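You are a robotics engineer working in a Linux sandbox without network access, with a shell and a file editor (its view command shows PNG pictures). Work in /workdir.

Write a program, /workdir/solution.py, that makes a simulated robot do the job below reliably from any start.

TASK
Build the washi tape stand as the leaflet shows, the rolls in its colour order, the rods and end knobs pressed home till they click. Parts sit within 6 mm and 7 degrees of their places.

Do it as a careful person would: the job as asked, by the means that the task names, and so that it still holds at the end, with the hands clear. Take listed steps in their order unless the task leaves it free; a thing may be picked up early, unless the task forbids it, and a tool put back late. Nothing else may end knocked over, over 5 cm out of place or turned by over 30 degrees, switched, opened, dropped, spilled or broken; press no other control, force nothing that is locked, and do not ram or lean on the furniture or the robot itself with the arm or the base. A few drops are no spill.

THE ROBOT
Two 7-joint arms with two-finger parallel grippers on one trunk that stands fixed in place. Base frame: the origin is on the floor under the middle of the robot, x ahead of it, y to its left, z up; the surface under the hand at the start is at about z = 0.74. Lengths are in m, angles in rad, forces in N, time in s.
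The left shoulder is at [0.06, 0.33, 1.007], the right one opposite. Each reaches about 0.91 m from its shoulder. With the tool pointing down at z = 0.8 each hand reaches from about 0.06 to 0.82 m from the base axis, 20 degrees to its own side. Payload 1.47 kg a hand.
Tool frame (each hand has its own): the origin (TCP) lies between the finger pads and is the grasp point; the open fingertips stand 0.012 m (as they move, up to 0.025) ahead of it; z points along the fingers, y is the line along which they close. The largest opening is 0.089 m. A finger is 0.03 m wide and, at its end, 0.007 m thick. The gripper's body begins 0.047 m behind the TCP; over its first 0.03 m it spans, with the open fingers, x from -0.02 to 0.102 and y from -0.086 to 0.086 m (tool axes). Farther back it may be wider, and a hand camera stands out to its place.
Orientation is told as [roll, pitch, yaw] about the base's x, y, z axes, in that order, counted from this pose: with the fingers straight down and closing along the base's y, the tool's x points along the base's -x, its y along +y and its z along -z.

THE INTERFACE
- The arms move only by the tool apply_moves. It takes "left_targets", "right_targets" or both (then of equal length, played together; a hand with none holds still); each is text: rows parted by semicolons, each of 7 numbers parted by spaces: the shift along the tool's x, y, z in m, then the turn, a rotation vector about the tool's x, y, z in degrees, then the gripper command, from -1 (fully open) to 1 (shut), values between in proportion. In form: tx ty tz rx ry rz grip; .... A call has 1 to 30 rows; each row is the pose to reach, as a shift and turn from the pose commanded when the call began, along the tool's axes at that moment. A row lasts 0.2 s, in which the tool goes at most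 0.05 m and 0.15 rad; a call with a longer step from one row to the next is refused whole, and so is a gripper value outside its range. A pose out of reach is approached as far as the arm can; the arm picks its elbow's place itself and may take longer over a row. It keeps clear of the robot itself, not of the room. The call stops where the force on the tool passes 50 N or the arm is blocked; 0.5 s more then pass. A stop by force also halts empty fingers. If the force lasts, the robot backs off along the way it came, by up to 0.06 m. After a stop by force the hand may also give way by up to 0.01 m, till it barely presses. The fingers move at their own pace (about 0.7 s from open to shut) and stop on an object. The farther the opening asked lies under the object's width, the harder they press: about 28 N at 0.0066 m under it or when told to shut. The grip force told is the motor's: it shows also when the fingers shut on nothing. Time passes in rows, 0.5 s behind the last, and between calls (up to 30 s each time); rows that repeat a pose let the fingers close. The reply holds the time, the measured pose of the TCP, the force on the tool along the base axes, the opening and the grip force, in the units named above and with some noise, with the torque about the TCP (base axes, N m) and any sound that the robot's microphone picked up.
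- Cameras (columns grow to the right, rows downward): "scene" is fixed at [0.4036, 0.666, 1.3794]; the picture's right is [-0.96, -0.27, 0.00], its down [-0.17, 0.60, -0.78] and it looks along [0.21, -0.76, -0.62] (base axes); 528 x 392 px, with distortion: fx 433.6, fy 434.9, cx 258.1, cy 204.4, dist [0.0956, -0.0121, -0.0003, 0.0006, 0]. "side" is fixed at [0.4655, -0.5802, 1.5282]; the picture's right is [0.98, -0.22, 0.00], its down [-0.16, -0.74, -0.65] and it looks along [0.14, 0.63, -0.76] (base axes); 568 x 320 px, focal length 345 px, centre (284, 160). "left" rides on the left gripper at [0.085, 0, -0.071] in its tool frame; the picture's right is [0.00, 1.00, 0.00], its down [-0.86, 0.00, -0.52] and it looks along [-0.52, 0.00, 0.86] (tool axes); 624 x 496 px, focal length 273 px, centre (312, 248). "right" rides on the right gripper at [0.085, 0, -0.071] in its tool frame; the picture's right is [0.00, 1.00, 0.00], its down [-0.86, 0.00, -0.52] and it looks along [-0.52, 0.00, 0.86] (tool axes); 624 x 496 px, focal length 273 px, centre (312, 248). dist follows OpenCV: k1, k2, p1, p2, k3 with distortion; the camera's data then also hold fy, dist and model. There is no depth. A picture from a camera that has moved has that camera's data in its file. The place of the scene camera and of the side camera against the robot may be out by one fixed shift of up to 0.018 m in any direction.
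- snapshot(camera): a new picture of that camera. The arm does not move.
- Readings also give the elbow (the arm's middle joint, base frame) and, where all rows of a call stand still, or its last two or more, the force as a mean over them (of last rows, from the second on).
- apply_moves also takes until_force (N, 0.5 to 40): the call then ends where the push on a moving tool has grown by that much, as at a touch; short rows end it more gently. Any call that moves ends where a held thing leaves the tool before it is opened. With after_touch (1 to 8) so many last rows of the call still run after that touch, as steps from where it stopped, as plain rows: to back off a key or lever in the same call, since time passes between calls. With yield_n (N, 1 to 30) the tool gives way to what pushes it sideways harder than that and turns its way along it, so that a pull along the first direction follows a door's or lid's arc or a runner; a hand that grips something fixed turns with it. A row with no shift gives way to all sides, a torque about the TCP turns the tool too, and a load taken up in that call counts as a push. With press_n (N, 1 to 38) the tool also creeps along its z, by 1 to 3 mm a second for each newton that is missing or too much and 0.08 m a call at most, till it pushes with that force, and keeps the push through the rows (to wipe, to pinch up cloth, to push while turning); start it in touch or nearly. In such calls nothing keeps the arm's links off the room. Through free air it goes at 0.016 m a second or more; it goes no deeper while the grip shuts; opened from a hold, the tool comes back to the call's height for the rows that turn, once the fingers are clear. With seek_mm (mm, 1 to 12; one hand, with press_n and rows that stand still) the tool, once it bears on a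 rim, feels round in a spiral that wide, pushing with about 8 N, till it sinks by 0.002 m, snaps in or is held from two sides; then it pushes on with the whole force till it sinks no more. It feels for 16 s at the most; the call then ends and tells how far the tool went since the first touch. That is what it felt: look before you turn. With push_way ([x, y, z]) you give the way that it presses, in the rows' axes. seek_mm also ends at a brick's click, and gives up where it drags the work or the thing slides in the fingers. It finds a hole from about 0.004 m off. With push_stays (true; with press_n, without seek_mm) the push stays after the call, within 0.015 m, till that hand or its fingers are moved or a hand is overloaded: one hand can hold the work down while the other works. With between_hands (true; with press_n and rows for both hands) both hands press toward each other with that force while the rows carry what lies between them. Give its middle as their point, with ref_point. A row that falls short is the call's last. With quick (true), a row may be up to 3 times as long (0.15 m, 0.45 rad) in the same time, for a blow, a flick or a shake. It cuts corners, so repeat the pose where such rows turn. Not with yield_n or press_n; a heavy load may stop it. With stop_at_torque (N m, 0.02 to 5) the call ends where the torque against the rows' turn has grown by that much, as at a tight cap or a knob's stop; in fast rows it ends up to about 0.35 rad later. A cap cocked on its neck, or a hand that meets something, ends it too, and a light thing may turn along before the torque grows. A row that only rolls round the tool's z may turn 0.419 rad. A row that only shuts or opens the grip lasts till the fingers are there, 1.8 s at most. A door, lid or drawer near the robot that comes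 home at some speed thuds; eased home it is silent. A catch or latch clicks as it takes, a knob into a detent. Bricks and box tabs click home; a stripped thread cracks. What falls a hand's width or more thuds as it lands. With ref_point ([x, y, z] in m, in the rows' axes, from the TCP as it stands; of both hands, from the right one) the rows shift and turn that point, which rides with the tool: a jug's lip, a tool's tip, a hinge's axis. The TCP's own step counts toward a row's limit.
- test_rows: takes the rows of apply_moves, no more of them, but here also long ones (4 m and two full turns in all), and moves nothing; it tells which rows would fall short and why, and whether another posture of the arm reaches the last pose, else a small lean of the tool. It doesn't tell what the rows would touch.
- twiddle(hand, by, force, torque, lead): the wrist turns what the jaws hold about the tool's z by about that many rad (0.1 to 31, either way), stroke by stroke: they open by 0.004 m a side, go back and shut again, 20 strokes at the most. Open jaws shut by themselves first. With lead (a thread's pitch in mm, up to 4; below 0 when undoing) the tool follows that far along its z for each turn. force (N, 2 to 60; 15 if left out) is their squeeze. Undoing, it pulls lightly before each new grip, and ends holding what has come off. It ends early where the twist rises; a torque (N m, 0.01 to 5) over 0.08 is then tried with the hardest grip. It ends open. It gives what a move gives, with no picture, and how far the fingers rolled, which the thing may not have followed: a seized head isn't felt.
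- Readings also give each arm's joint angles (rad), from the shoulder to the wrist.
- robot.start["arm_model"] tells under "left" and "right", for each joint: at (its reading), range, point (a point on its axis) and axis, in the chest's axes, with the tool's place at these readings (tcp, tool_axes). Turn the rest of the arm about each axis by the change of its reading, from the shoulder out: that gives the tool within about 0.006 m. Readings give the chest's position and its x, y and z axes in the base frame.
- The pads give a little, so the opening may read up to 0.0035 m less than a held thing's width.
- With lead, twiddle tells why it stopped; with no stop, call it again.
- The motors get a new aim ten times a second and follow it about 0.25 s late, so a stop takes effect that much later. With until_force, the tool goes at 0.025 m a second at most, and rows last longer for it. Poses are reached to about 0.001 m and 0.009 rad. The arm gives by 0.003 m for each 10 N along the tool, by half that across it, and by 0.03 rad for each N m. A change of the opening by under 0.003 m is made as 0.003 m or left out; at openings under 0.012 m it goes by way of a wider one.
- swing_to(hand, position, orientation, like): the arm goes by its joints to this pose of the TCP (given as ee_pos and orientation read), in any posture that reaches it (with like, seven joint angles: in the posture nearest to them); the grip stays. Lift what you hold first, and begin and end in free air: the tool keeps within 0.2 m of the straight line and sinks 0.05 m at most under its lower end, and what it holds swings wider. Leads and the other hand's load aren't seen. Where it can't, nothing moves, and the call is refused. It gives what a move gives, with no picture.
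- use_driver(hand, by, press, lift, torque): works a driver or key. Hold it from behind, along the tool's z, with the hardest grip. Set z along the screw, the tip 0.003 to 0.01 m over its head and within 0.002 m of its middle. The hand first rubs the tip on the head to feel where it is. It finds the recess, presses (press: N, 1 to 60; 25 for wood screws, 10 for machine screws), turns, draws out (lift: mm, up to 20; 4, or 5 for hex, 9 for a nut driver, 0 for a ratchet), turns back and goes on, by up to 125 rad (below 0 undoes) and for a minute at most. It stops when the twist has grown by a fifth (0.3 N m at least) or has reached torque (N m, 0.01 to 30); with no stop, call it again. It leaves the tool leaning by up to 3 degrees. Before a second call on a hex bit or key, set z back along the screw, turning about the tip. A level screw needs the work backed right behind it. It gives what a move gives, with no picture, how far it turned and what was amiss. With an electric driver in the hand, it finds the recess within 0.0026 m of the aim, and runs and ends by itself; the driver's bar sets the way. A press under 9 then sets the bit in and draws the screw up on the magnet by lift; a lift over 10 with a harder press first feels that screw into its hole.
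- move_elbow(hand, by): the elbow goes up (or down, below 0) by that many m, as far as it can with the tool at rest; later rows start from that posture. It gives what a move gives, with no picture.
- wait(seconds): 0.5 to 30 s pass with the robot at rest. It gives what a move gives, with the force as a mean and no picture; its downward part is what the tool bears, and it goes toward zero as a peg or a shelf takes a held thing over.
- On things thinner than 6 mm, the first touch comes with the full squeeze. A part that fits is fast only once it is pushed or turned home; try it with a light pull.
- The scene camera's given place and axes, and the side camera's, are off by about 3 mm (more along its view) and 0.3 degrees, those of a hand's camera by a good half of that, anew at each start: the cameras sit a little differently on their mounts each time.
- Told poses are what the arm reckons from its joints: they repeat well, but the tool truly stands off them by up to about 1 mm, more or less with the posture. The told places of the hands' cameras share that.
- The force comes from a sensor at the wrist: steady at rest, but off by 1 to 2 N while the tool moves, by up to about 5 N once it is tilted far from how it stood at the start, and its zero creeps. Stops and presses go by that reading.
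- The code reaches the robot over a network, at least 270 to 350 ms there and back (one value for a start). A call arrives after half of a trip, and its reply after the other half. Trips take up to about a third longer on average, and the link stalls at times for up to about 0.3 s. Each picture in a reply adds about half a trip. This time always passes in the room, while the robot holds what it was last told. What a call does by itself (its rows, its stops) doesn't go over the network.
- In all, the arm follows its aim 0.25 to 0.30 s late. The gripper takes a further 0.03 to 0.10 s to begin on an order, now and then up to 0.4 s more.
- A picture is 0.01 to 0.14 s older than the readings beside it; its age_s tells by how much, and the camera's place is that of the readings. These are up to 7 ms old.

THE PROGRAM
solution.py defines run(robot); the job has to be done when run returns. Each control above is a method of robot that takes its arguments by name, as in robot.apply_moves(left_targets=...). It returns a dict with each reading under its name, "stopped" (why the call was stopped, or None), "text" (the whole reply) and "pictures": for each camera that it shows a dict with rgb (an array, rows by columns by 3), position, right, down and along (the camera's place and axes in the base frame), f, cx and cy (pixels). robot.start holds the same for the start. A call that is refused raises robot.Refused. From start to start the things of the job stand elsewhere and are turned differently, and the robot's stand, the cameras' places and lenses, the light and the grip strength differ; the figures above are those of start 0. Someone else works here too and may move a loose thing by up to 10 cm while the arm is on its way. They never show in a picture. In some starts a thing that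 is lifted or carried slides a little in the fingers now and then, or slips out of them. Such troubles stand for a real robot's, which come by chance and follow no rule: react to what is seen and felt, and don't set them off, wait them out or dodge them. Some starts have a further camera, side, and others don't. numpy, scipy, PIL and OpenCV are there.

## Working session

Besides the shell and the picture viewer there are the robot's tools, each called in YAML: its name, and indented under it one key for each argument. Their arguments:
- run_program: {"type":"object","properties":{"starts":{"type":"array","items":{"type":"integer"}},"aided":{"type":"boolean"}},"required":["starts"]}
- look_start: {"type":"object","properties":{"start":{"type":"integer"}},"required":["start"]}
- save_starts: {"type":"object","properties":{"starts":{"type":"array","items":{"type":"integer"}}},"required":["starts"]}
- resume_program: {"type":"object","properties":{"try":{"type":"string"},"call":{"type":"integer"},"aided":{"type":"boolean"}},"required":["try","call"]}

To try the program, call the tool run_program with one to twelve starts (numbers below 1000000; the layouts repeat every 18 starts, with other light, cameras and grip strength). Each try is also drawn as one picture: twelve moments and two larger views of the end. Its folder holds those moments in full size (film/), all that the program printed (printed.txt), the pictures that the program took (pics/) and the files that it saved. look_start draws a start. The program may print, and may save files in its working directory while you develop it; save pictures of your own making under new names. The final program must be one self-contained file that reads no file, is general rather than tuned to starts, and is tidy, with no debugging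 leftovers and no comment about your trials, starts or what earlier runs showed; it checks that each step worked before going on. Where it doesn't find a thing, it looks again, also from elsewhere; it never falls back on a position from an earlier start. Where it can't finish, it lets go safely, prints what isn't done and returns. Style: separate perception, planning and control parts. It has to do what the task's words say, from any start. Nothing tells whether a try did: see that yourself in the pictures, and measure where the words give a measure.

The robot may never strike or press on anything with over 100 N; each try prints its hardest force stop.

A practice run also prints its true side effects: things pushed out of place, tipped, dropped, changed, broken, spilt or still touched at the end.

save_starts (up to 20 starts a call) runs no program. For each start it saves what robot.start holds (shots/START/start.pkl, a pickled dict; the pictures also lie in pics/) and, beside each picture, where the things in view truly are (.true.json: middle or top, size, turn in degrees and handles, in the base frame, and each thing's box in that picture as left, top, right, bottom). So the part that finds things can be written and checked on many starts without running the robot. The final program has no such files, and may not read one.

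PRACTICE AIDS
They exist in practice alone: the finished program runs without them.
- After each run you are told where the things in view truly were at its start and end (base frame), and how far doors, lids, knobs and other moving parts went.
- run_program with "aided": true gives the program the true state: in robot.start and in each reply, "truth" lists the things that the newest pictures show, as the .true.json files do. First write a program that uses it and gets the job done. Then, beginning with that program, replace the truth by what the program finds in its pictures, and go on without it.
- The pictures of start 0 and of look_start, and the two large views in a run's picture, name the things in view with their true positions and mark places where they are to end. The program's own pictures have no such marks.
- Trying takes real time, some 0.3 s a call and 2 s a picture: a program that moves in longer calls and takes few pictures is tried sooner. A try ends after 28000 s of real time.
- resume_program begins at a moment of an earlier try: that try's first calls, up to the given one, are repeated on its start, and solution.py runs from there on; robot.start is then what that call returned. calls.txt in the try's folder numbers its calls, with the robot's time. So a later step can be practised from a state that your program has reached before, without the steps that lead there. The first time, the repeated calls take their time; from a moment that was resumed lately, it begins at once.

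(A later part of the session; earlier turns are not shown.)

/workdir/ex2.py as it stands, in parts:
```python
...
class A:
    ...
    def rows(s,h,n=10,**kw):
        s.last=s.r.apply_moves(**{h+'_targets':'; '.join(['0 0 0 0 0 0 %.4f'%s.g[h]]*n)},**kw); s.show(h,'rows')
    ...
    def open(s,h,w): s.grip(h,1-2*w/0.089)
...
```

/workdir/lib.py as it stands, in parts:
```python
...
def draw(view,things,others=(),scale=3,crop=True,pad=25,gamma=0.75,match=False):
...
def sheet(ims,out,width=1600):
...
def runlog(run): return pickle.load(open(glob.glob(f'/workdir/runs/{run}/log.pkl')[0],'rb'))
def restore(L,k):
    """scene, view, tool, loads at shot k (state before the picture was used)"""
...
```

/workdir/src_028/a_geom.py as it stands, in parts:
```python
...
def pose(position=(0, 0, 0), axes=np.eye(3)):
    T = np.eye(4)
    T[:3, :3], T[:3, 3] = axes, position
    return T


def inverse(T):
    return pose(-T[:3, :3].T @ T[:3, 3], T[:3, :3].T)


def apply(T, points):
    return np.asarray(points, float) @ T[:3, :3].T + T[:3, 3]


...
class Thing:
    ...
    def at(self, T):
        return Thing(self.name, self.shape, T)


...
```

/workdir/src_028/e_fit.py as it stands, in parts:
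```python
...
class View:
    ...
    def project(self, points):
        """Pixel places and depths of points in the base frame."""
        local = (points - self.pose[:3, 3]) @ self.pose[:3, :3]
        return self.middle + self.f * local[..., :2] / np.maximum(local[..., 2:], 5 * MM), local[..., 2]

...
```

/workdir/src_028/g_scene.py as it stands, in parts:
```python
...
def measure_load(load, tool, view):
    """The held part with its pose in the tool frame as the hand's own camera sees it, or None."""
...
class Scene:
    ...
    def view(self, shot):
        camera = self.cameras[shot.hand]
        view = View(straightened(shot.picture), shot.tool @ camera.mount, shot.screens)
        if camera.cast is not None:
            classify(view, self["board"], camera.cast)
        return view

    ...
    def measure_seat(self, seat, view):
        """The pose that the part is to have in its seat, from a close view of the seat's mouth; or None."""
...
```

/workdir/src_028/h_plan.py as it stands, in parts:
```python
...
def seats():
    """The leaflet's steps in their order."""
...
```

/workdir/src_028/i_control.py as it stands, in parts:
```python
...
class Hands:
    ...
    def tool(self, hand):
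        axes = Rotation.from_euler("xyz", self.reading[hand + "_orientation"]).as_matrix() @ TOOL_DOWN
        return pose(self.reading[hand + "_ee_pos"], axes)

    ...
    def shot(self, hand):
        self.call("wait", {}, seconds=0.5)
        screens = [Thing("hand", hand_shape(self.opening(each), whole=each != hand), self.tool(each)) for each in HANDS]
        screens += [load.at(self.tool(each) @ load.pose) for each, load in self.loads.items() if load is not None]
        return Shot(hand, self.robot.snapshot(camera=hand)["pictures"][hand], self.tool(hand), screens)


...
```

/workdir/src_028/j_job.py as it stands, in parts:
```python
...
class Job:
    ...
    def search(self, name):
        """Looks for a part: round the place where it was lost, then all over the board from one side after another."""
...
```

View /workdir/runs/027_start108/film.png

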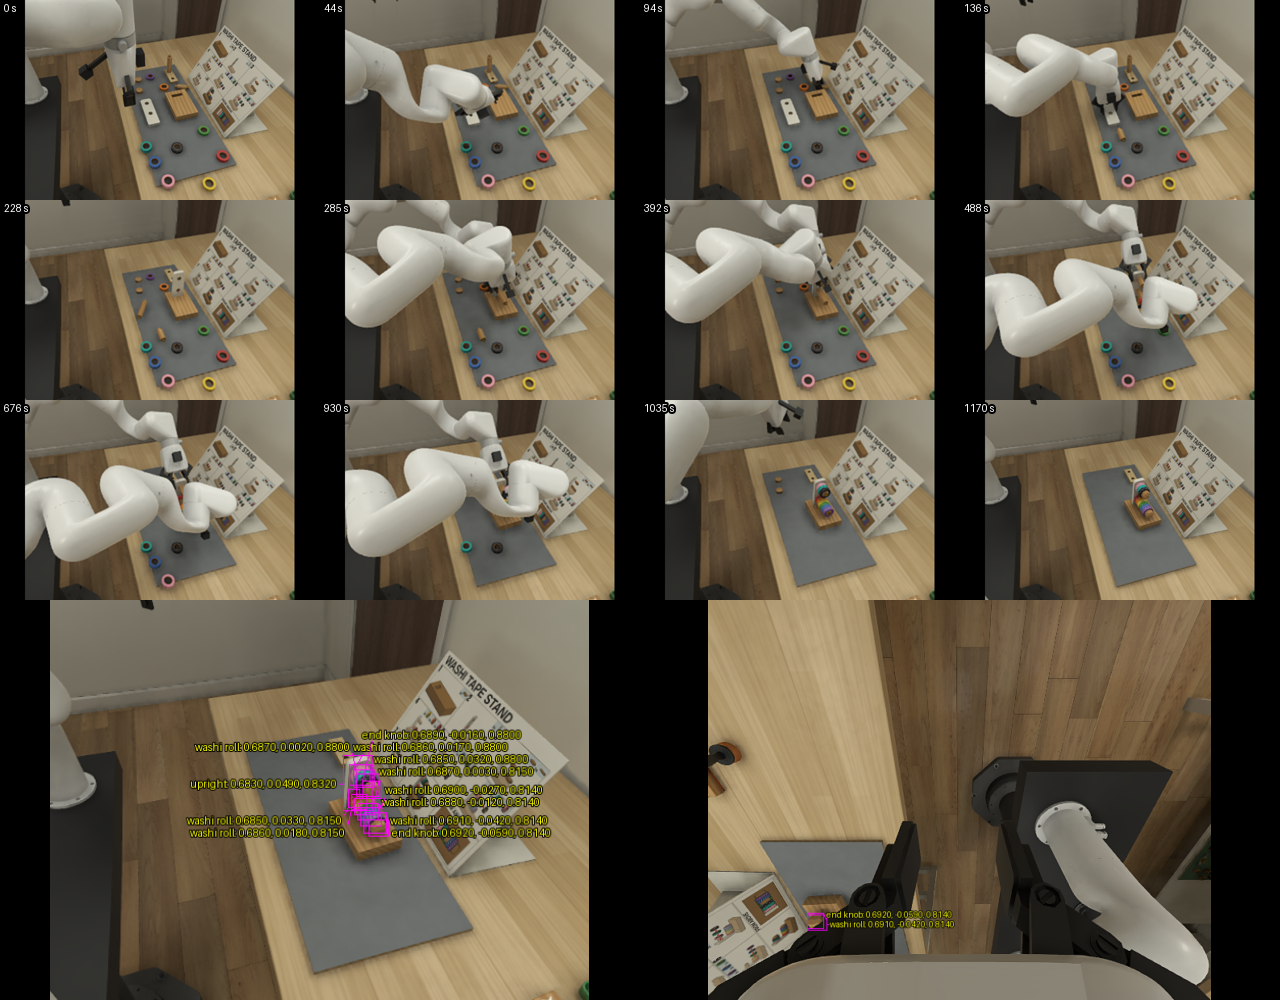

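View /workdir/start0/pics/000_side.png

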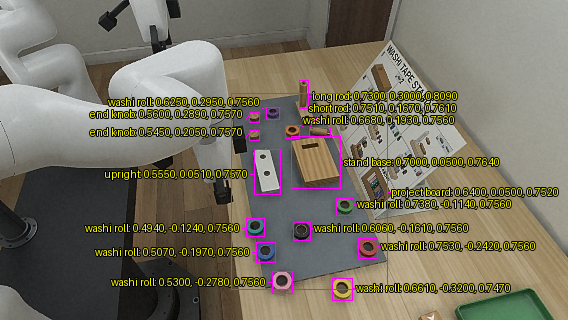

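```bash
cd /workdir; awk '/== MOUNT short rod/{p=1} /== MOUNT red/{p=0} p' runs/028_start117/log.txt | cut -c1-190 | grep -v "swing\|measure_stand" | sed -n 20,110p; cat t34.py
```

```text
   101 209s apply R[299.7 275.9 775.2] e[0.3 -0.4 -0.7] o30.0 F[-0.4 0.2 0.0]   
   102 210s apply R[299.9 276.2 776.2] e[0.5 -0.1 0.3] o23.9 F[-0.4 0.2 0.0]   
   103 213s apply R[299.6 276.5 836.2] e[0.2 0.2 0.3] o23.9 F[-0.3 0.4 -0.4]   
  -> take right short rod True cost 5.6 open 30 cpu0.7
  -> route right 3 pieces cpu1.3
hold 0.125
   107 223s apply L[359.9 560.6 1079.9] e[0.0 0.0 -0.1] o70.5 F[-0.3 0.1 -0.4]   
   shot 16 left
   111 231s apply L[449.6 157.6 886.5] e[-0.4 0.4 -0.3] o70.5 F[-0.1 -0.6 -0.2]   
   112 233s apply L[449.6 157.5 886.5] e[-0.4 0.3 -0.3] o50.0 F[0.0 -0.5 -0.1]   
enter short rod
   shot 17 right
  -> load short rod tries 1 best 0.75 d[1.8 -0.1 -1.6] t[0.0 0.0 0.1]
  -> measure_seat short rod upright d[-1.8 -0.3 3.0] t[0.4 -0.0 -0.0] s0.89 n134 cpu0.4
   115 236s apply R[449.6 100.6 894.1] e[0.0 -0.0 0.5] o23.6 F[-0.3 0.4 -0.2]   
   116 238s apply L[449.6 157.8 886.5] e[-0.4 0.6 -0.3] o50.0 F[-0.2 0.5 -0.3] R[449.5 103.7 893.7] e[-0.1 -0.9 0.1] o23.6 F[-0.3 -1.6 0.7]   
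   117 238s apply L[450.0 159.5 886.5] e[-0.0 2.6 -0.3] o50.0 F[0.0 3.7 -0.3] R[450.0 106.0 894.1] e[0.5 -2.6 0.4] o23.6 F[-1.1 -5.8 1.9]   
   118 240s apply L[450.4 159.7 886.5] e[0.4 4.8 -0.3] o50.0 F[-0.6 7.7 -0.3] R[450.4 106.4 894.3] e[1.1 -4.7 0.0] o23.6 F[-2.0 -9.5 2.8]   
   119 241s apply L[450.9 159.2 886.6] e[0.9 6.5 -0.2] o50.0 F[-1.6 11.9 -0.4] R[450.9 106.7 895.0] e[2.1 -6.9 -0.2] o23.6 F[-1.6 -13.3 2.8]   
   120 242s apply L[449.5 159.6 886.4] e[-0.5 0.4 -0.4] o50.0 F[-0.3 1.1 -0.3] R[448.7 106.7 895.0] e[-0.2 0.0 -0.1] o23.6 F[0.5 -0.2 -0.1]   
  -> feed gone 4.4 of 21.0 aside [-0.7 -0.0 1.5] calls 5
   121 243s apply L[449.7 159.4 886.4] e[-0.3 0.2 -0.4] o50.0 F[0.0 0.9 -0.4] R[448.0 101.9 894.8] e[-0.9 0.1 -0.3] o23.6 F[-0.1 0.3 -0.2]   
  -> feed gone 4.6 of 4.4 aside [0.0 0.0 0.0] calls 1
   122 245s apply R[449.7 86.3 904.9] e[0.1 -0.3 -0.6] o23.6 F[-0.3 0.0 -0.6]   
   123 246s apply L[450.1 157.4 886.4] e[0.1 0.2 -0.4] o50.0 F[-1.0 1.5 0.5]   
   shot 18 right
  -> load short rod tries 1 best 0.75 d[0.2 -0.1 -0.6] t[-0.0 -0.8 0.1]
  -> measure_seat short rod upright d[-1.5 0.2 2.8] t[0.1 0.0 -0.0] s0.83 n92 cpu0.4
   126 249s apply R[450.0 102.3 892.6] e[-0.0 0.3 -0.3] o23.6 F[-0.1 0.2 0.0]   
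   127 250s apply L[450.4 158.3 886.6] e[0.4 1.1 -0.2] o50.0 F[-0.5 2.1 -0.2] R[450.3 104.8 892.8] e[0.3 -1.2 -0.1] o23.6 F[-0.5 -2.7 0.5]   
   128 251s apply L[450.9 160.0 886.4] e[0.9 3.7 -0.4] o50.0 F[-0.6 5.0 -0.2] R[451.0 106.5 893.0] e[1.0 -3.5 0.1] o23.6 F[-2.0 -7.2 2.5]   
   129 252s apply L[451.1 159.7 886.4] e[1.1 6.0 -0.4] o50.0 F[-1.2 9.6 -0.1] R[451.3 106.4 893.2] e[1.8 -6.1 -0.4] o23.6 F[-2.6 -10.7 2.6]   
   130 254s apply L[451.3 159.7 886.4] e[1.3 8.3 -0.4] o50.0 F[-1.2 13.5 -0.2] R[451.4 106.7 893.3] e[2.6 -8.3 -1.1] o23.6 F[-2.6 -14.6 3.7]   
   131 255s apply L[450.4 160.3 886.3] e[0.4 0.6 -0.5] o50.0 F[-0.7 0.7 0.0] R[448.9 107.0 894.3] e[0.1 0.3 -0.1] o23.6 F[0.1 -0.6 -0.2]   
  -> feed gone 2.1 of 21.0 aside [-1.2 -0.0 1.4] calls 5
   132 256s apply L[450.5 160.3 886.3] e[0.5 0.6 -0.5] o50.0 F[-0.2 -0.1 -0.1] R[448.3 104.1 894.2] e[-0.5 0.0 -0.2] o23.6 F[-0.2 0.4 -0.2]   
  -> feed gone 2.9 of 2.1 aside [0.0 0.0 0.0] calls 1
   133 258s apply R[450.6 88.0 905.6] e[0.5 0.0 0.7] o23.6 F[-0.4 0.4 -0.3]   
   134 259s apply L[450.3 158.1 886.5] e[0.3 0.9 -0.3] o50.0 F[-0.3 1.3 -0.2]   
   shot 19 right
  -> load short rod tries 1 best 0.73 d[0.1 0.0 -0.3] t[-0.0 -0.4 -0.1]
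  -> measure_seat short rod upright d[-1.5 0.7 3.1] t[0.1 0.0 -0.1] s0.86 n83 cpu0.4
   137 263s apply R[449.8 102.3 894.5] e[-0.5 -0.3 0.1] o23.6 F[-0.4 0.5 0.0]   
   138 264s apply L[450.4 158.3 886.5] e[0.4 1.1 -0.3] o50.0 F[0.2 2.0 -0.1] R[450.4 105.1 894.5] e[0.2 -1.5 0.0] o23.6 F[-0.9 -2.8 1.4]   
   139 265s apply L[450.4 158.6 886.3] e[0.4 1.9 -0.5] o50.0 F[-0.2 3.3 -0.2] R[450.6 105.5 894.7] e[0.4 -3.6 -0.0] o23.6 F[-0.9 -5.0 1.3]   
   140 266s apply L[450.7 159.7 886.7] e[0.7 3.8 -0.1] o50.0 F[-0.5 6.3 -0.3] R[451.3 106.7 894.7] e[1.2 -4.9 -0.3] o23.6 F[-1.1 -8.0 1.8]   
   141 267s apply L[450.9 160.2 886.7] e[0.9 6.2 -0.1] o50.0 F[0.2 9.5 -0.2] R[451.3 107.8 894.9] e[1.4 -6.3 -0.5] o23.6 F[-3.1 -11.8 3.0]   
   142 268s apply L[450.3 160.2 886.6] e[0.3 0.0 -0.2] o50.0 F[-0.2 0.2 -0.4] R[449.7 108.1 895.7] e[-0.2 0.3 0.3] o23.6 F[0.2 -0.7 0.4]   
  -> feed gone 3.1 of 21.0 aside [-0.3 -0.0 0.9] calls 5
   143 270s apply L[450.4 160.2 886.6] e[0.4 0.0 -0.2] o50.0 F[0.0 -0.7 -0.2] R[450.6 104.3 896.0] e[0.7 0.1 0.7] o23.6 F[-0.2 0.3 0.0]   
  -> feed gone 3.8 of 3.1 aside [0.0 -0.0 0.0] calls 1
   144 271s apply R[450.0 88.5 906.5] e[-0.3 -0.1 0.1] o23.6 F[-0.2 0.4 -0.1]   
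   145 272s apply L[450.4 158.0 886.4] e[0.4 0.8 -0.4] o50.0 F[-0.1 1.2 0.0]   
   shot 20 right
  -> load short rod tries 1 best 0.74 d[-0.2 -0.1 0.5] t[-0.0 0.6 0.1]
  -> measure_seat short rod upright d[-1.6 0.6 3.2] t[0.1 0.0 -0.0] s0.90 n89 cpu0.5
   148 276s apply R[448.8 102.3 893.8] e[0.1 -0.2 0.3] o23.6 F[-0.5 0.2 -0.1]   
   149 277s apply L[450.4 158.3 886.4] e[0.4 1.1 -0.4] o50.0 F[-0.1 1.9 -0.1] R[449.0 104.8 893.9] e[0.3 -1.7 0.4] o23.6 F[-0.2 -2.7 0.5]   
   150 278s apply L[450.8 159.9 886.4] e[0.8 3.2 -0.4] o50.0 F[0.0 4.7 -0.2] R[449.6 107.1 894.1] e[0.9 -3.4 0.6] o23.6 F[-1.7 -7.1 2.2]   
   151 279s apply L[450.9 159.9 886.4] e[0.9 5.3 -0.4] o50.0 F[0.2 8.7 -0.1] R[449.7 107.4 894.2] e[1.3 -5.6 0.1] o23.6 F[-3.0 -11.5 3.6]   
   152 280s apply L[450.3 159.9 886.4] e[0.3 0.0 -0.4] o50.0 F[0.0 0.7 0.0] R[448.2 107.0 893.9] e[-0.2 -0.4 -0.2] o23.6 F[0.5 -1.3 -0.3]   
  -> feed gone 3.0 of 21.0 aside [-0.3 -0.0 0.6] calls 4
   153 282s apply L[450.4 159.9 886.4] e[0.4 0.0 -0.4] o50.0 F[-0.3 -0.2 -0.1] R[447.8 104.4 893.8] e[-0.6 0.5 -0.2] o23.6 F[0.0 0.2 -0.2]   
  -> feed gone 2.6 of 3.0 aside [0.0 0.0 0.0] calls 1
   154 283s apply R[449.1 88.1 905.5] e[0.3 -0.4 0.1] o23.6 F[-0.1 0.3 -0.2]   
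   155 284s apply L[450.0 158.3 886.2] e[-0.0 1.1 -0.6] o50.0 F[0.4 0.7 -0.1]   
   shot 21 right
  -> load short rod tries 1 best 0.74 d[0.2 -0.1 -0.5] t[-0.0 -0.6 0.3]
  -> measure_seat short rod upright d[-1.9 0.4 3.4] t[0.1 0.0 0.0] s0.92 n82 cpu0.4
   158 288s apply R[449.8 103.0 891.4] e[-0.2 0.5 -0.2] o23.6 F[-0.2 0.4 0.0]   
   159 289s apply L[449.8 158.4 886.2] e[-0.2 1.2 -0.6] o50.0 F[0.3 2.0 0.1] R[450.7 105.3 891.6] e[0.8 -1.2 0.0] o23.6 F[-0.3 -2.6 0.6]   
   160 290s apply L[450.2 159.9 886.2] e[0.2 3.2 -0.6] o50.0 F[0.7 4.4 -0.1] R[451.1 107.0 891.8] e[1.2 -3.5 0.2] o23.6 F[-1.7 -6.7 2.6]   
   161 291s apply L[450.7 159.8 886.3] e[0.7 5.1 -0.5] o50.0 F[-0.3 7.9 -0.1] R[451.6 107.2 892.0] e[2.1 -5.8 -0.3] o23.6 F[-1.9 -9.6 1.8]   
   162 292s apply L[450.8 160.1 886.4] e[0.8 7.3 -0.4] o50.0 F[-0.1 11.8 0.0] R[451.5 107.6 892.1] e[2.4 -7.9 -0.6] o23.6 F[-2.5 -14.0 2.8]   
   163 294s apply L[449.9 160.5 886.4] e[-0.0 0.4 -0.4] o50.0 F[0.5 -0.7 -0.2] R[449.2 107.7 892.7] e[0.1 0.1 -0.0] o23.6 F[0.6 -1.2 -0.7]   
  -> feed gone 2.4 of 21.0 aside [-0.8 -0.0 1.2] calls 5
   164 295s apply L[450.0 160.5 886.4] e[0.1 0.4 -0.4] o50.0 F[0.6 -1.6 -0.2] R[448.9 104.8 893.2] e[-0.2 0.1 0.5] o23.6 F[-0.1 0.4 -0.1]   
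  -> feed gone 2.9 of 2.4 aside [-0.0 0.0 0.0] calls 1
   165 296s apply R[450.2 88.2 903.5] e[0.2 -0.3 -0.0] o23.6 F[-0.2 0.3 -0.2]   
   166 298s apply L[449.9 158.1 886.4] e[-0.1 0.9 -0.4] o50.0 F[-0.3 1.0 -0.1]   
   shot 22 right
  -> load short rod tries 1 best 0.80 d[-0.3 0.2 1.5] t[-0.0 1.9 -0.4]
  -> measure_seat short rod upright d[-1.9 0.7 3.0] t[-0.0 -0.0 0.0] s0.89 n97 cpu0.4
   169 301s apply R[451.3 102.2 894.7] e[-0.2 -0.3 0.6] o23.6 F[-0.1 0.2 -0.1]   
   170 302s apply L[450.0 158.4 886.4] e[-0.0 1.2 -0.4] o50.0 F[0.4 2.0 -0.1] R[451.8 105.5 894.1] e[0.3 -1.0 -0.0] o23.6 F[-1.2 -2.6 0.5]   
   171 303s apply L[450.4 159.9 886.4] e[0.4 3.3 -0.4] o50.0 F[0.5 4.4 0.0] R[452.2 107.3 894.6] e[0.9 -3.2 0.4] o23.6 F[-1.9 -6.7 2.5]   
   172 305s apply L[450.8 159.9 886.5] e[0.8 5.4 -0.3] o50.0 F[0.2 8.7 -0.1] R[452.5 107.5 894.9] e[1.7 -5.5 -0.1] o23.6 F[-2.3 -10.3 2.0]   
   173 306s apply L[450.9 160.0 886.6] e[0.9 7.6 -0.2] o50.0 F[0.0 11.5 -0.1] R[452.5 107.9 894.9] e[2.3 -7.6 -0.6] o23.6 F[-2.8 -13.4 3.2]   
   174 307s apply L[450.1 160.1 886.5] e[0.1 0.1 -0.3] o50.0 F[0.7 -2.0 -0.1] R[450.1 108.1 896.0] e[-0.1 0.2 0.5] o23.6 F[-0.2 0.3 -0.1]   
  -> feed gone 3.5 of 21.0 aside [-1.3 -0.0 1.4] calls 5
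   175 308s apply L[450.2 160.3 886.5] e[0.2 0.3 -0.3] o50.0 F[0.4 -2.6 0.1] R[450.1 103.7 896.2] e[-0.2 -0.2 0.7] o23.6 F[-0.1 0.4 -0.1]   
from lib import *
ims=[]
for a in sys.argv[2:]:
    L=runlog(sys.argv[1]); sc,view,H,shot=restore(L,int(a))
    th=[sc[n] for n in sc.mounted]+[s for s in shot.screens if s.name!='hand']
    im=draw(view,th,list(sc.things.values()),scale=1,crop=False); cv2.putText(im,a,(5,20),0,0.7,(0,255,0),2); ims.append(im)
sheet(ims,'v/a.png',1900)
```

```bash
cd /workdir; awk '/== MOUNT short rod/{p=1} /== MOUNT red/{p=0} p' runs/028_start117/log.txt | cut -c1-190 | grep -v "swing\|measure_stand" | sed -n 110,220p | grep "shot\|load\|feed\|take\|lay\|find"; cat > t43.py <<'E'
from lib import *
ims=[]
for a in sys.argv[3:]:
    run,k=a.split(':'); L=runlog(run); sc,view,H,shot=restore(L,int(k))
    seat=next(s for s in seats() if s.part==sys.argv[1])
    load=measure_load(H.loads['right'],shot.tool,view); goal=sc.measure_seat(seat,view)
    host=sc[seat.host].at(goal@inverse(seat.place)); held=load.at(shot.tool@load.pose)
    print(a,'goal',goal[:3,3]*1000,'tool goal',(goal@inverse(load.pose))[:3,3]*1000,'stand-vs-host',(host.pose[:3,3]-sc[seat.host].pose[:3,3])*1000,'load',load.pose[:3,3]*1000,load.pose[:3,2])
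    sc_=int(sys.argv[2]); raw=draw(view,[],scale=sc_,crop=False); im=draw(view,[host,held],[host,held],scale=sc_,crop=False)
    c=(view.project(apply(held.pose,[0,0,0]))[0]*sc_).astype(int); r=100*sc_
    ims+=[x[max(c[1]-r,0):c[1]+r,max(c[0]-r,0):c[0]+r] for x in (raw,im)]
sheet(ims,'v/a.png',1650)
E
python3 t43.py "short rod" 4 028_start117:17 028_start117:18
```

```text
  -> feed gone 4.6 of 3.5 aside [-0.0 0.0 -0.0] calls 1
lay_down right
   shot 23 right
  -> load short rod tries 1 best 0.73 d[0.3 0.1 -1.2] t[-0.0 -1.4 -0.2]
take right short rod
   shot 24 right
  -> find short rod True [1.05] [319.8 44.2 762.5] moved[0.0 0.9 -0.0]
  -> take right short rod True cost 2.8 open 38 cpu0.6
   shot 25 left
   shot 26 right
  -> load short rod tries 1 best 0.70 d[1.1 -0.1 -0.5] t[0.0 -0.0 0.1]
  -> feed gone 3.4 of 21.0 aside [-0.7 -0.0 1.4] calls 5
  -> feed gone 4.2 of 3.4 aside [-0.0 0.0 -0.0] calls 1
   shot 27 right
  -> load short rod tries 1 best 0.83 d[-0.2 0.0 0.8] t[-0.0 1.0 -0.1]
  -> feed gone 3.5 of 21.0 aside [-1.0 -0.0 1.7] calls 5
  -> feed gone 5.6 of 3.5 aside [-0.0 0.0 0.0] calls 1
   shot 28 right
  -> load short rod tries 1 best 0.72 d[0.3 -0.1 -0.8] t[0.0 -0.8 0.3]
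  -> feed gone 3.7 of 21.0 aside [-0.7 -0.0 1.3] calls 5
  -> feed gone 4.2 of 3.7 aside [-0.0 0.0 0.0] calls 1
   shot 29 right
  -> load short rod tries 1 best 0.81 d[-0.2 0.1 0.9] t[-0.0 1.3 -0.2]
  -> feed gone 15.3 of 21.0 aside [-1.1 -0.0 2.5] calls 10
028_start117:17 goal [449.5258 140.9025 880.621 ] tool goal [449.5116 116.6037 893.7171] stand-vs-host [ 0.1718 -1.3887 -0.3299] load [-24.2121  -0.1507  13.2549] [ 1.      0.0016 -0.0007]
028_start117:18 goal [450.0612 141.9216 880.3927] tool goal [449.9746 117.9985 892.9729] stand-vs-host [ 0.3282 -0.7526 -0.5814] load [-24.0382  -0.2698  12.356 ] [0.9999 0.0041 0.0125]
```

View /workdir/v/a.png

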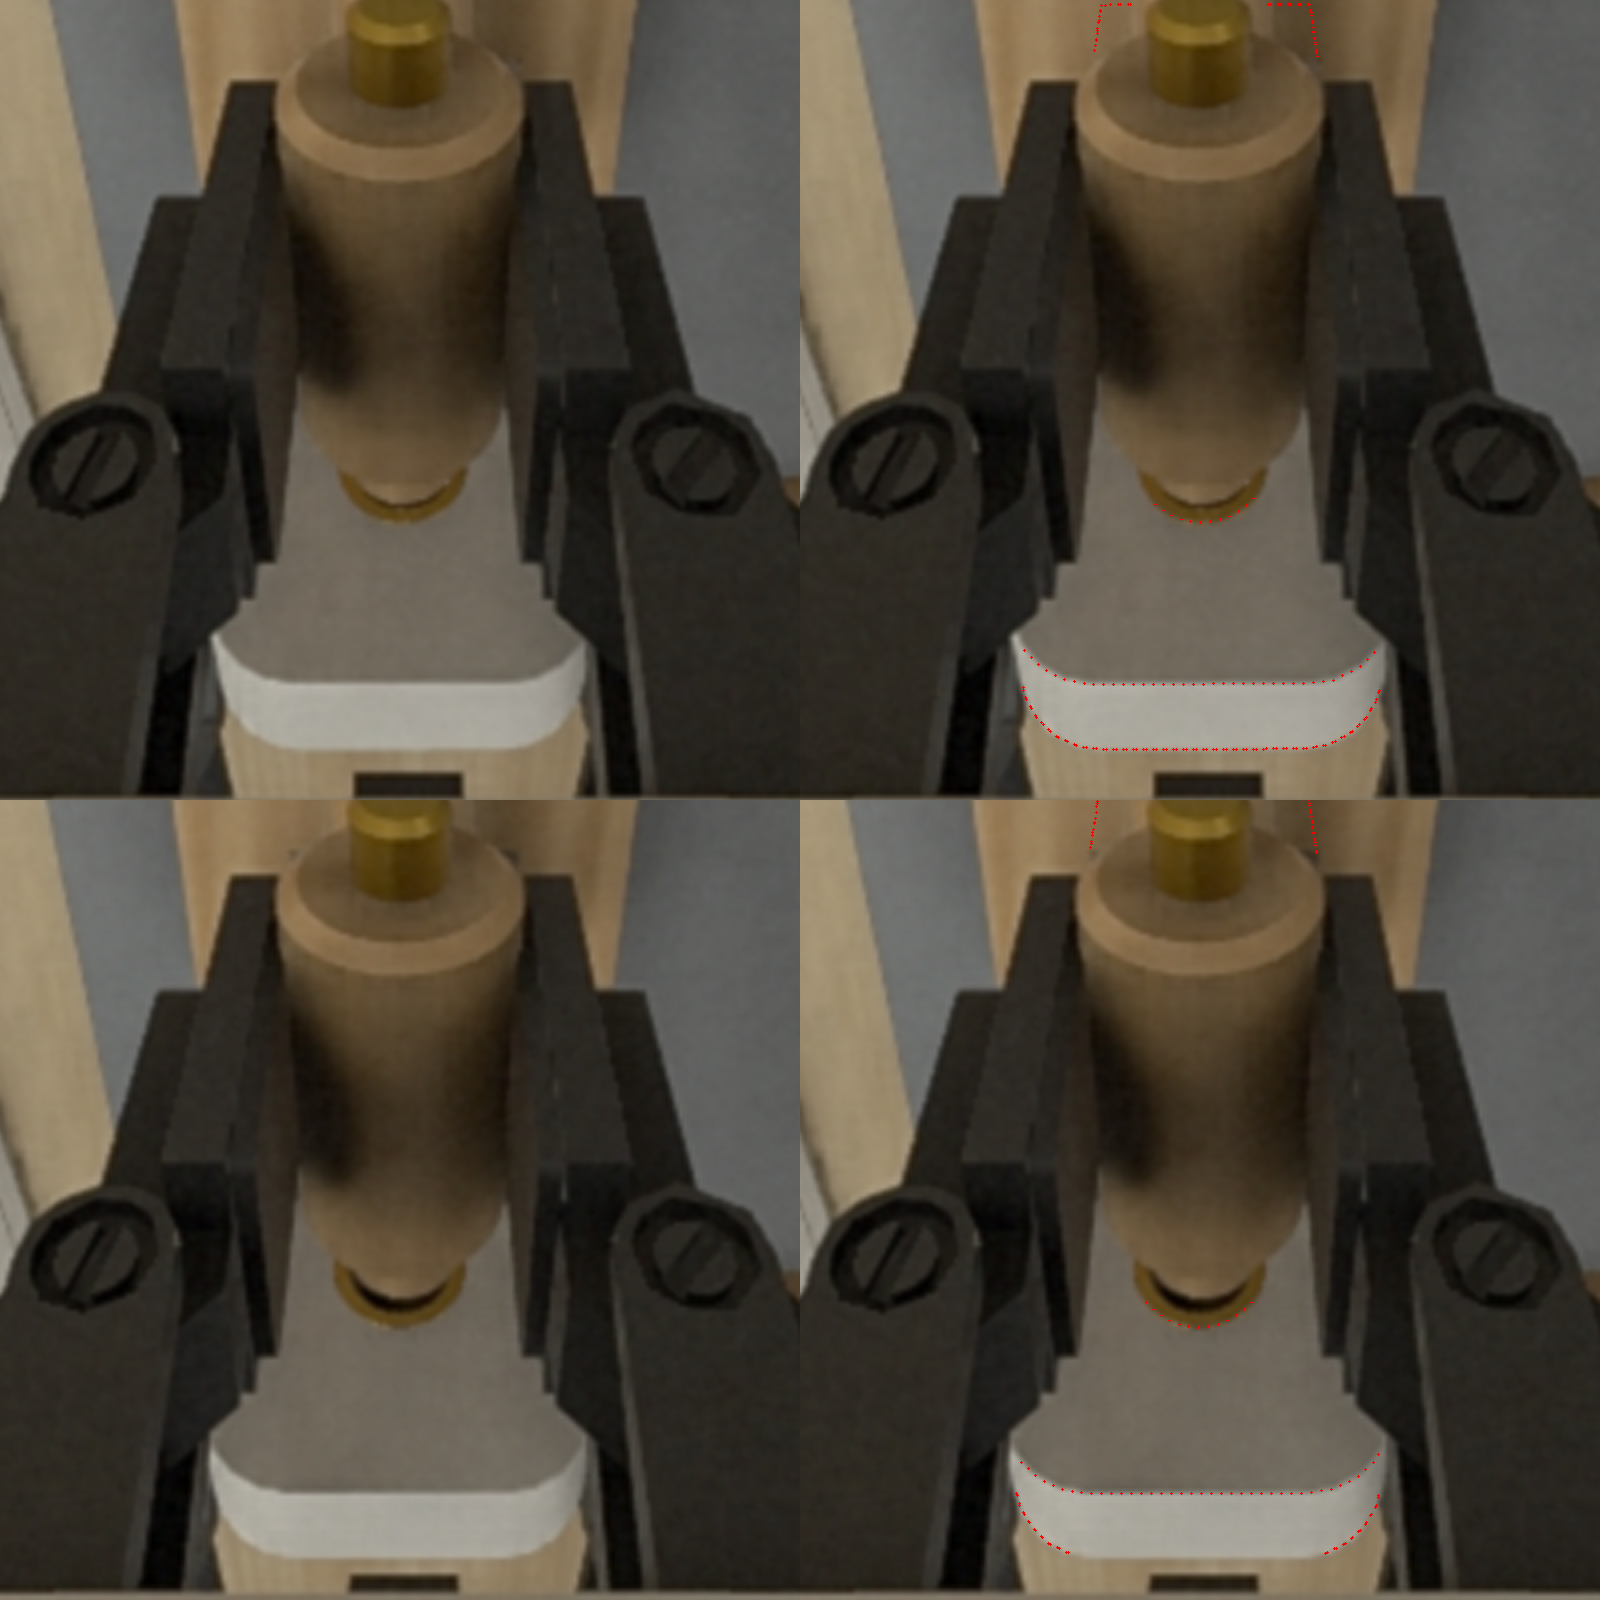

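```bash
cd /workdir; cat > t44.py <<'E'
import re,glob,sys,numpy as np
np.set_printoptions(precision=1,suppress=True,linewidth=200)
def vec(s): return np.array(list(map(float,s.split())))
for f in sorted(glob.glob(f'runs/{sys.argv[1]}/log.txt')):
    L=open(f).read().split('\n'); cur=None; rows=[]
    for l in L:
        if l.startswith('enter'): cur=l[6:]
        if l.startswith('release') or l.startswith('lay_down'): cur=None
        if not cur or sys.argv[2] not in cur: continue
        if 'shot' in l: rows=[]; shot=l.split()[1]
        m=re.search(r'R\[(.*?)\] e\[(.*?)\] o\S+ F\[(.*?)\]',l); ml=re.search(r'L\[(.*?)\]',l)
        if m: rows.append((vec(m.group(1)),vec(m.group(2)),vec(m.group(3)),ml and vec(ml.group(1)),'snap' in l))
        if 'feed gone' in l and float(l.split()[5])>16:
            a=rows[0]; b=rows[1]; z=rows[-1]
            print(f[5:17],cur,shot,'gone',l.split()[3],'aim',(a[0]-a[1])[[0,2]],'at',b[0][[0,2]],'L',b[3][[0,2]] if b[3] is not None else '','end',z[0][[0,2]],'L',z[3][[0,2]] if z[3] is not None else '','F',z[2][[0,2]], 'd', (z[0]-a[0]+a[1]-((z[3]-b[3])*(1,1,0) if z[3] is not None else 0))[[0,2]])
E
python3 t44.py '02[78]*' "short rod"
```

```text
027_start100 short rod 18 gone 14.5 aim [450. 898.] at [450.5 898.1] L [450.8 886.5] end [449.8 899.3] L [450.2 886.8] F [ 1.6 -1.6] d [0.4 1.3]
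027_start101 short rod 18 gone 13.9 aim [499.5 900.7] at [499.4 900.8] L [499.7 887.1] end [499.  901.7] L [499.1 886.8] F [ 2.5 -0.6] d [0.1 1. ]
027_start102 short rod 20 gone 3.4 aim [450.  894.6] at [450.  894.5] L [450.  887.1] end [449.2 896. ] L [449.6 886.7] F [ 0.3 -0.6] d [-0.4  1.4]
027_start102 short rod 21 gone 4.6 aim [449.3 894.7] at [450. 895.] L [449.5 886.5] end [448.9 895.7] L [449.4 886.7] F [ 0.1 -0.3] d [-0.3  1. ]
027_start102 short rod 22 gone 15.3 aim [449.3 896.3] at [450.3 895.8] L [449.  886.7] end [448.7 896.5] L [448.5 887. ] F [ 1.7 -3.8] d [-0.1  0.2]
027_start104 short rod 20 gone 14.9 aim [499.5 894.3] at [499.3 894.1] L [499.2 887. ] end [498.6 896.1] L [498.7 887.5] F [ 4.2 -3.3] d [-0.4  1.8]
027_start105 short rod 20 gone 4.6 aim [496.6 897.1] at [496.7 897. ] L [500.5 887. ] end [495.5 898.1] L [500.1 886.9] F [ 1.7 -2.2] d [-0.7  1. ]
027_start105 short rod 21 gone 14.9 aim [496.4 897.2] at [496.5 897.3] L [500.5 887.1] end [495.9 898.3] L [500.1 887.3] F [ 3.6 -2.5] d [-0.1  1.1]
027_start106 short rod 18 gone 13.9 aim [449.5 898.5] at [449.6 898.7] L [449.3 886.7] end [449.6 899.9] L [449.4 886.7] F [2.7 0.3] d [0.  1.4]
027_start107 short rod 24 gone 16.6 aim [593.5 894.3] at [593.6 894.3] L [599. 887.] end [592.9 895.9] L [598.9 887.4] F [ 4.9 -2.9] d [-0.5  1.6]
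027_start108 short rod 22 gone 5.2 aim [693.2 896.8] at [693.5 897.1] L [700.1 885.9] end [691.  899.8] L [699.  887.5] F [ 3.3 -2.2] d [-1.1  3. ]
027_start108 short rod 23 gone 4.1 aim [693.2 897.6] at [693.3 897.8] L [699.9 887.3] end [692.1 899.2] L [700.3 887.1] F [ 1.6 -1. ] d [-1.5  1.6]
027_start108 short rod 24 gone 17.9 aim [692.9 900. ] at [692.9 899.9] L [699.7 887.5] end [691.3 899.5] L [698.5 886.6] F [ 4.2 -3.6] d [-0.4 -0.5]
027_start109 short rod 20 gone 16.9 aim [449.6 899.6] at [449.6 899.2] L [449.2 886.9] end [447.9 899.4] L [448.1 888.5] F [ 5.4 -9.5] d [-0.6 -0.2]
027_start110 short rod 19 gone 5.3 aim [546.1 895.4] at [546.  895.1] L [548.6 886.9] end [544.8 896.5] L [548.2 886.9] F [ 3.2 -3.5] d [-0.9  1.1]
027_start110 short rod 20 gone 4.9 aim [546.1 895.4] at [546.1 895.4] L [548.5 886.8] end [544.8 896.4] L [547.9 886.8] F [ 3.5 -1.8] d [-0.7  1. ]
027_start110 short rod 21 gone 15.7 aim [545.7 897. ] at [545.6 896.7] L [548.5 886.7] end [545.  896.7] L [548.  886.8] F [ 2.9 -1.9] d [-0.2 -0.3]
027_start111 short rod 20 gone 14.2 aim [545.3 897.1] at [545.5 897.1] L [549.6 887. ] end [544.3 898.5] L [548.8 887.2] F [ 5.5 -3.5] d [-0.2  1.4]
028_start112 short rod 23 gone 15.6 aim [695.7 899.4] at [695.8 899.2] L [700.2 886.9] end [695.  900.5] L [699.4 887.3] F [ 3.5 -0.3] d [0.1 1.1]
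028_start113 short rod 16 gone 21.4 aim [600.1 903. ] at [599.8 902.6] L [600.  887.1] end [598.4 901.4] L [598.5 887.4] F [ 0.1 -3.8] d [-0.2 -1.6]
028_start114 short rod 19 gone 14.7 aim [599.8 899.2] at [599.6 899.6] L [599.4 886.7] end [599.1 901.1] L [598.6 887.2] F [0.6 0.8] d [0.1 1.9]
028_start115 short rod 19 gone 2.7 aim [549.3 892.5] at [549.8 892. ] L [549.6 886.6] end [548.7 893.3] L [549.2 886.6] F [ 0.3 -0.2] d [-0.2  0.8]
028_start115 short rod 20 gone 3.2 aim [549.7 892.3] at [550.  892.4] L [549.5 886.7] end [549.6 893.7] L [549.9 886.5] F [0.5 0.3] d [-0.5  1.4]
028_start115 short rod 21 gone 3.4 aim [549.8 893.5] at [550.4 893.9] L [549.4 886.6] end [549.3 894.7] L [549.3 886.4] F [0.8 1.1] d [-0.4  1.2]
028_start115 short rod 22 gone 2.1 aim [548.2 892.4] at [548.6 892.3] L [549.5 886.4] end [547.6 892.6] L [549.7 886.5] F [0.8 0.2] d [-0.8  0.2]
028_start115 short rod 23 gone 2.9 aim [549.5 890.7] at [550.  890.8] L [549.6 886.6] end [548.6 890.9] L [549.8 886.4] F [ 0.5 -0.2] d [-1.1  0.2]
028_start115 short rod 24 gone 2.8 aim [551.1 892.3] at [551.9 892.3] L [549.6 886.6] end [551.3 892.7] L [549.7 886.3] F [ 0.8 -0.3] d [0.1 0.4]
028_start115 short rod 27 gone 2.7 aim [549.5 895.9] at [549.6 895.9] L [549.7 886.7] end [549.1 897. ] L [549.8 886.5] F [-0.2  0. ] d [-0.5  1.1]
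028_start115 short rod 28 gone 3.1 aim [549.7 895.6] at [550.5 895.3] L [549.9 886.6] end [547.8 896.6] L [549.9 886.4] F [-0.3  0. ] d [-1.9  1. ]
028_start115 short rod 29 gone 15.8 aim [550.4 899.4] at [550.7 898.8] L [549.8 886.4] end [549.2 899.9] L [549.2 887.1] F [ 1.1 -1.9] d [-0.6  0.5]
028_start116 short rod 18 gone 2.8 aim [452.3 896.7] at [453.3 897. ] L [449.2 886.8] end [451.7 897.7] L [448.7 887.1] F [-0.1  1.1] d [-0.1  1. ]
028_start116 short rod 19 gone 13.8 aim [452.4 896.9] at [453.1 897. ] L [449.7 886.7] end [452.5 899.2] L [449.  887.6] F [ 0.7 -0.5] d [0.8 2.3]
028_start117 short rod 17 gone 4.4 aim [449.6 893.6] at [449.5 893.7] L [449.6 886.5] end [448.7 895. ] L [449.5 886.4] F [ 0.5 -0.1] d [-0.8  1.4]
028_start117 short rod 18 gone 2.1 aim [450.  892.9] at [450.3 892.8] L [450.4 886.6] end [448.9 894.3] L [450.4 886.3] F [ 0.1 -0.2] d [-1.1  1.4]
028_start117 short rod 19 gone 3.1 aim [450.3 894.4] at [450.4 894.5] L [450.4 886.5] end [449.7 895.7] L [450.3 886.6] F [0.2 0.4] d [-0.5  1.3]
028_start117 short rod 20 gone 3.0 aim [448.7 893.5] at [449.  893.9] L [450.4 886.4] end [448.2 893.9] L [450.3 886.4] F [ 0.5 -0.3] d [-0.4  0.4]
028_start117 short rod 21 gone 2.4 aim [450.  891.6] at [450.7 891.6] L [449.8 886.2] end [449.2 892.7] L [449.9 886.4] F [ 0.6 -0.7] d [-0.9  1.1]
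028_start117 short rod 22 gone 3.5 aim [451.5 894.1] at [451.8 894.1] L [450.  886.4] end [450.1 896. ] L [450.1 886.5] F [-0.2 -0.1] d [-1.5  1.9]
028_start117 short rod 26 gone 3.4 aim [449.9 894.8] at [450.  894.9] L [450.1 886.4] end [449.2 896.2] L [450.5 886.3] F [-0.1 -0.5] d [-1.1  1.4]
028_start117 short rod 27 gone 3.5 aim [450.5 895.5] at [450.6 895.2] L [450.5 886.5] end [449.9 897.5] L [450.1 886.4] F [ 0.5 -0.1] d [-0.2  2. ]
028_start117 short rod 28 gone 3.7 aim [450.4 896.9] at [451.1 896.4] L [450.7 886.9] end [449.8 897.7] L [450.1 886.8] F [-0.3 -0.2] d [-0.   0.8]
028_start117 short rod 29 gone 15.3 aim [449.1 896.3] at [449.7 896.2] L [450.6 887.1] end [450. 898.] L [450.3 887.1] F [ 2.6 -1.9] d [1.2 1.7]
028_start118 short rod 18 gone 13.1 aim [449.2 897.5] at [449.  897.9] L [449.6 886.3] end [448.8 899.5] L [449.  886.8] F [ 0.2 -1.7] d [0.2 2. ]
028_start119 short rod 23 gone 3.5 aim [500.1 894.6] at [500.7 894.7] L [500.2 887.1] end [500.1 896. ] L [500.8 887.2] F [-0.5 -0.6] d [-0.6  1.4]
028_start119 short rod 24 gone 16.2 aim [500.4 895.5] at [500.7 895.5] L [500.4 887.2] end [499.1 897.6] L [499.4 887.4] F [ 2.7 -3.4] d [-0.3  2.1]
028_start120 short rod 21 gone 16.5 aim [450.8 895.5] at [451.1 895.6] L [449.7 887. ] end [449.9 898.2] L [448.9 887.4] F [ 1.6 -1.8] d [-0.1  2.7]
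028_start121 short rod 16 gone 14.3 aim [499.8 896.8] at [500.  896.7] L [499.4 886.8] end [499.1 899.3] L [498.8 887. ] F [ 4.  -1.9] d [-0.1  2.5]
028_start122 short rod 22 gone 16.4 aim [500.  895.7] at [499.5 895.5] L [499.7 886.7] end [499.5 897.4] L [499.8 886.8] F [ 2.8 -1.6] d [-0.6  1.7]
028_start123 short rod 18 gone 15.9 aim [500.8 899.9] at [500.7 900. ] L [501.1 887. ] end [500.4 901. ] L [501.1 886.9] F [ 3.2 -1.4] d [-0.4  1.1]
```

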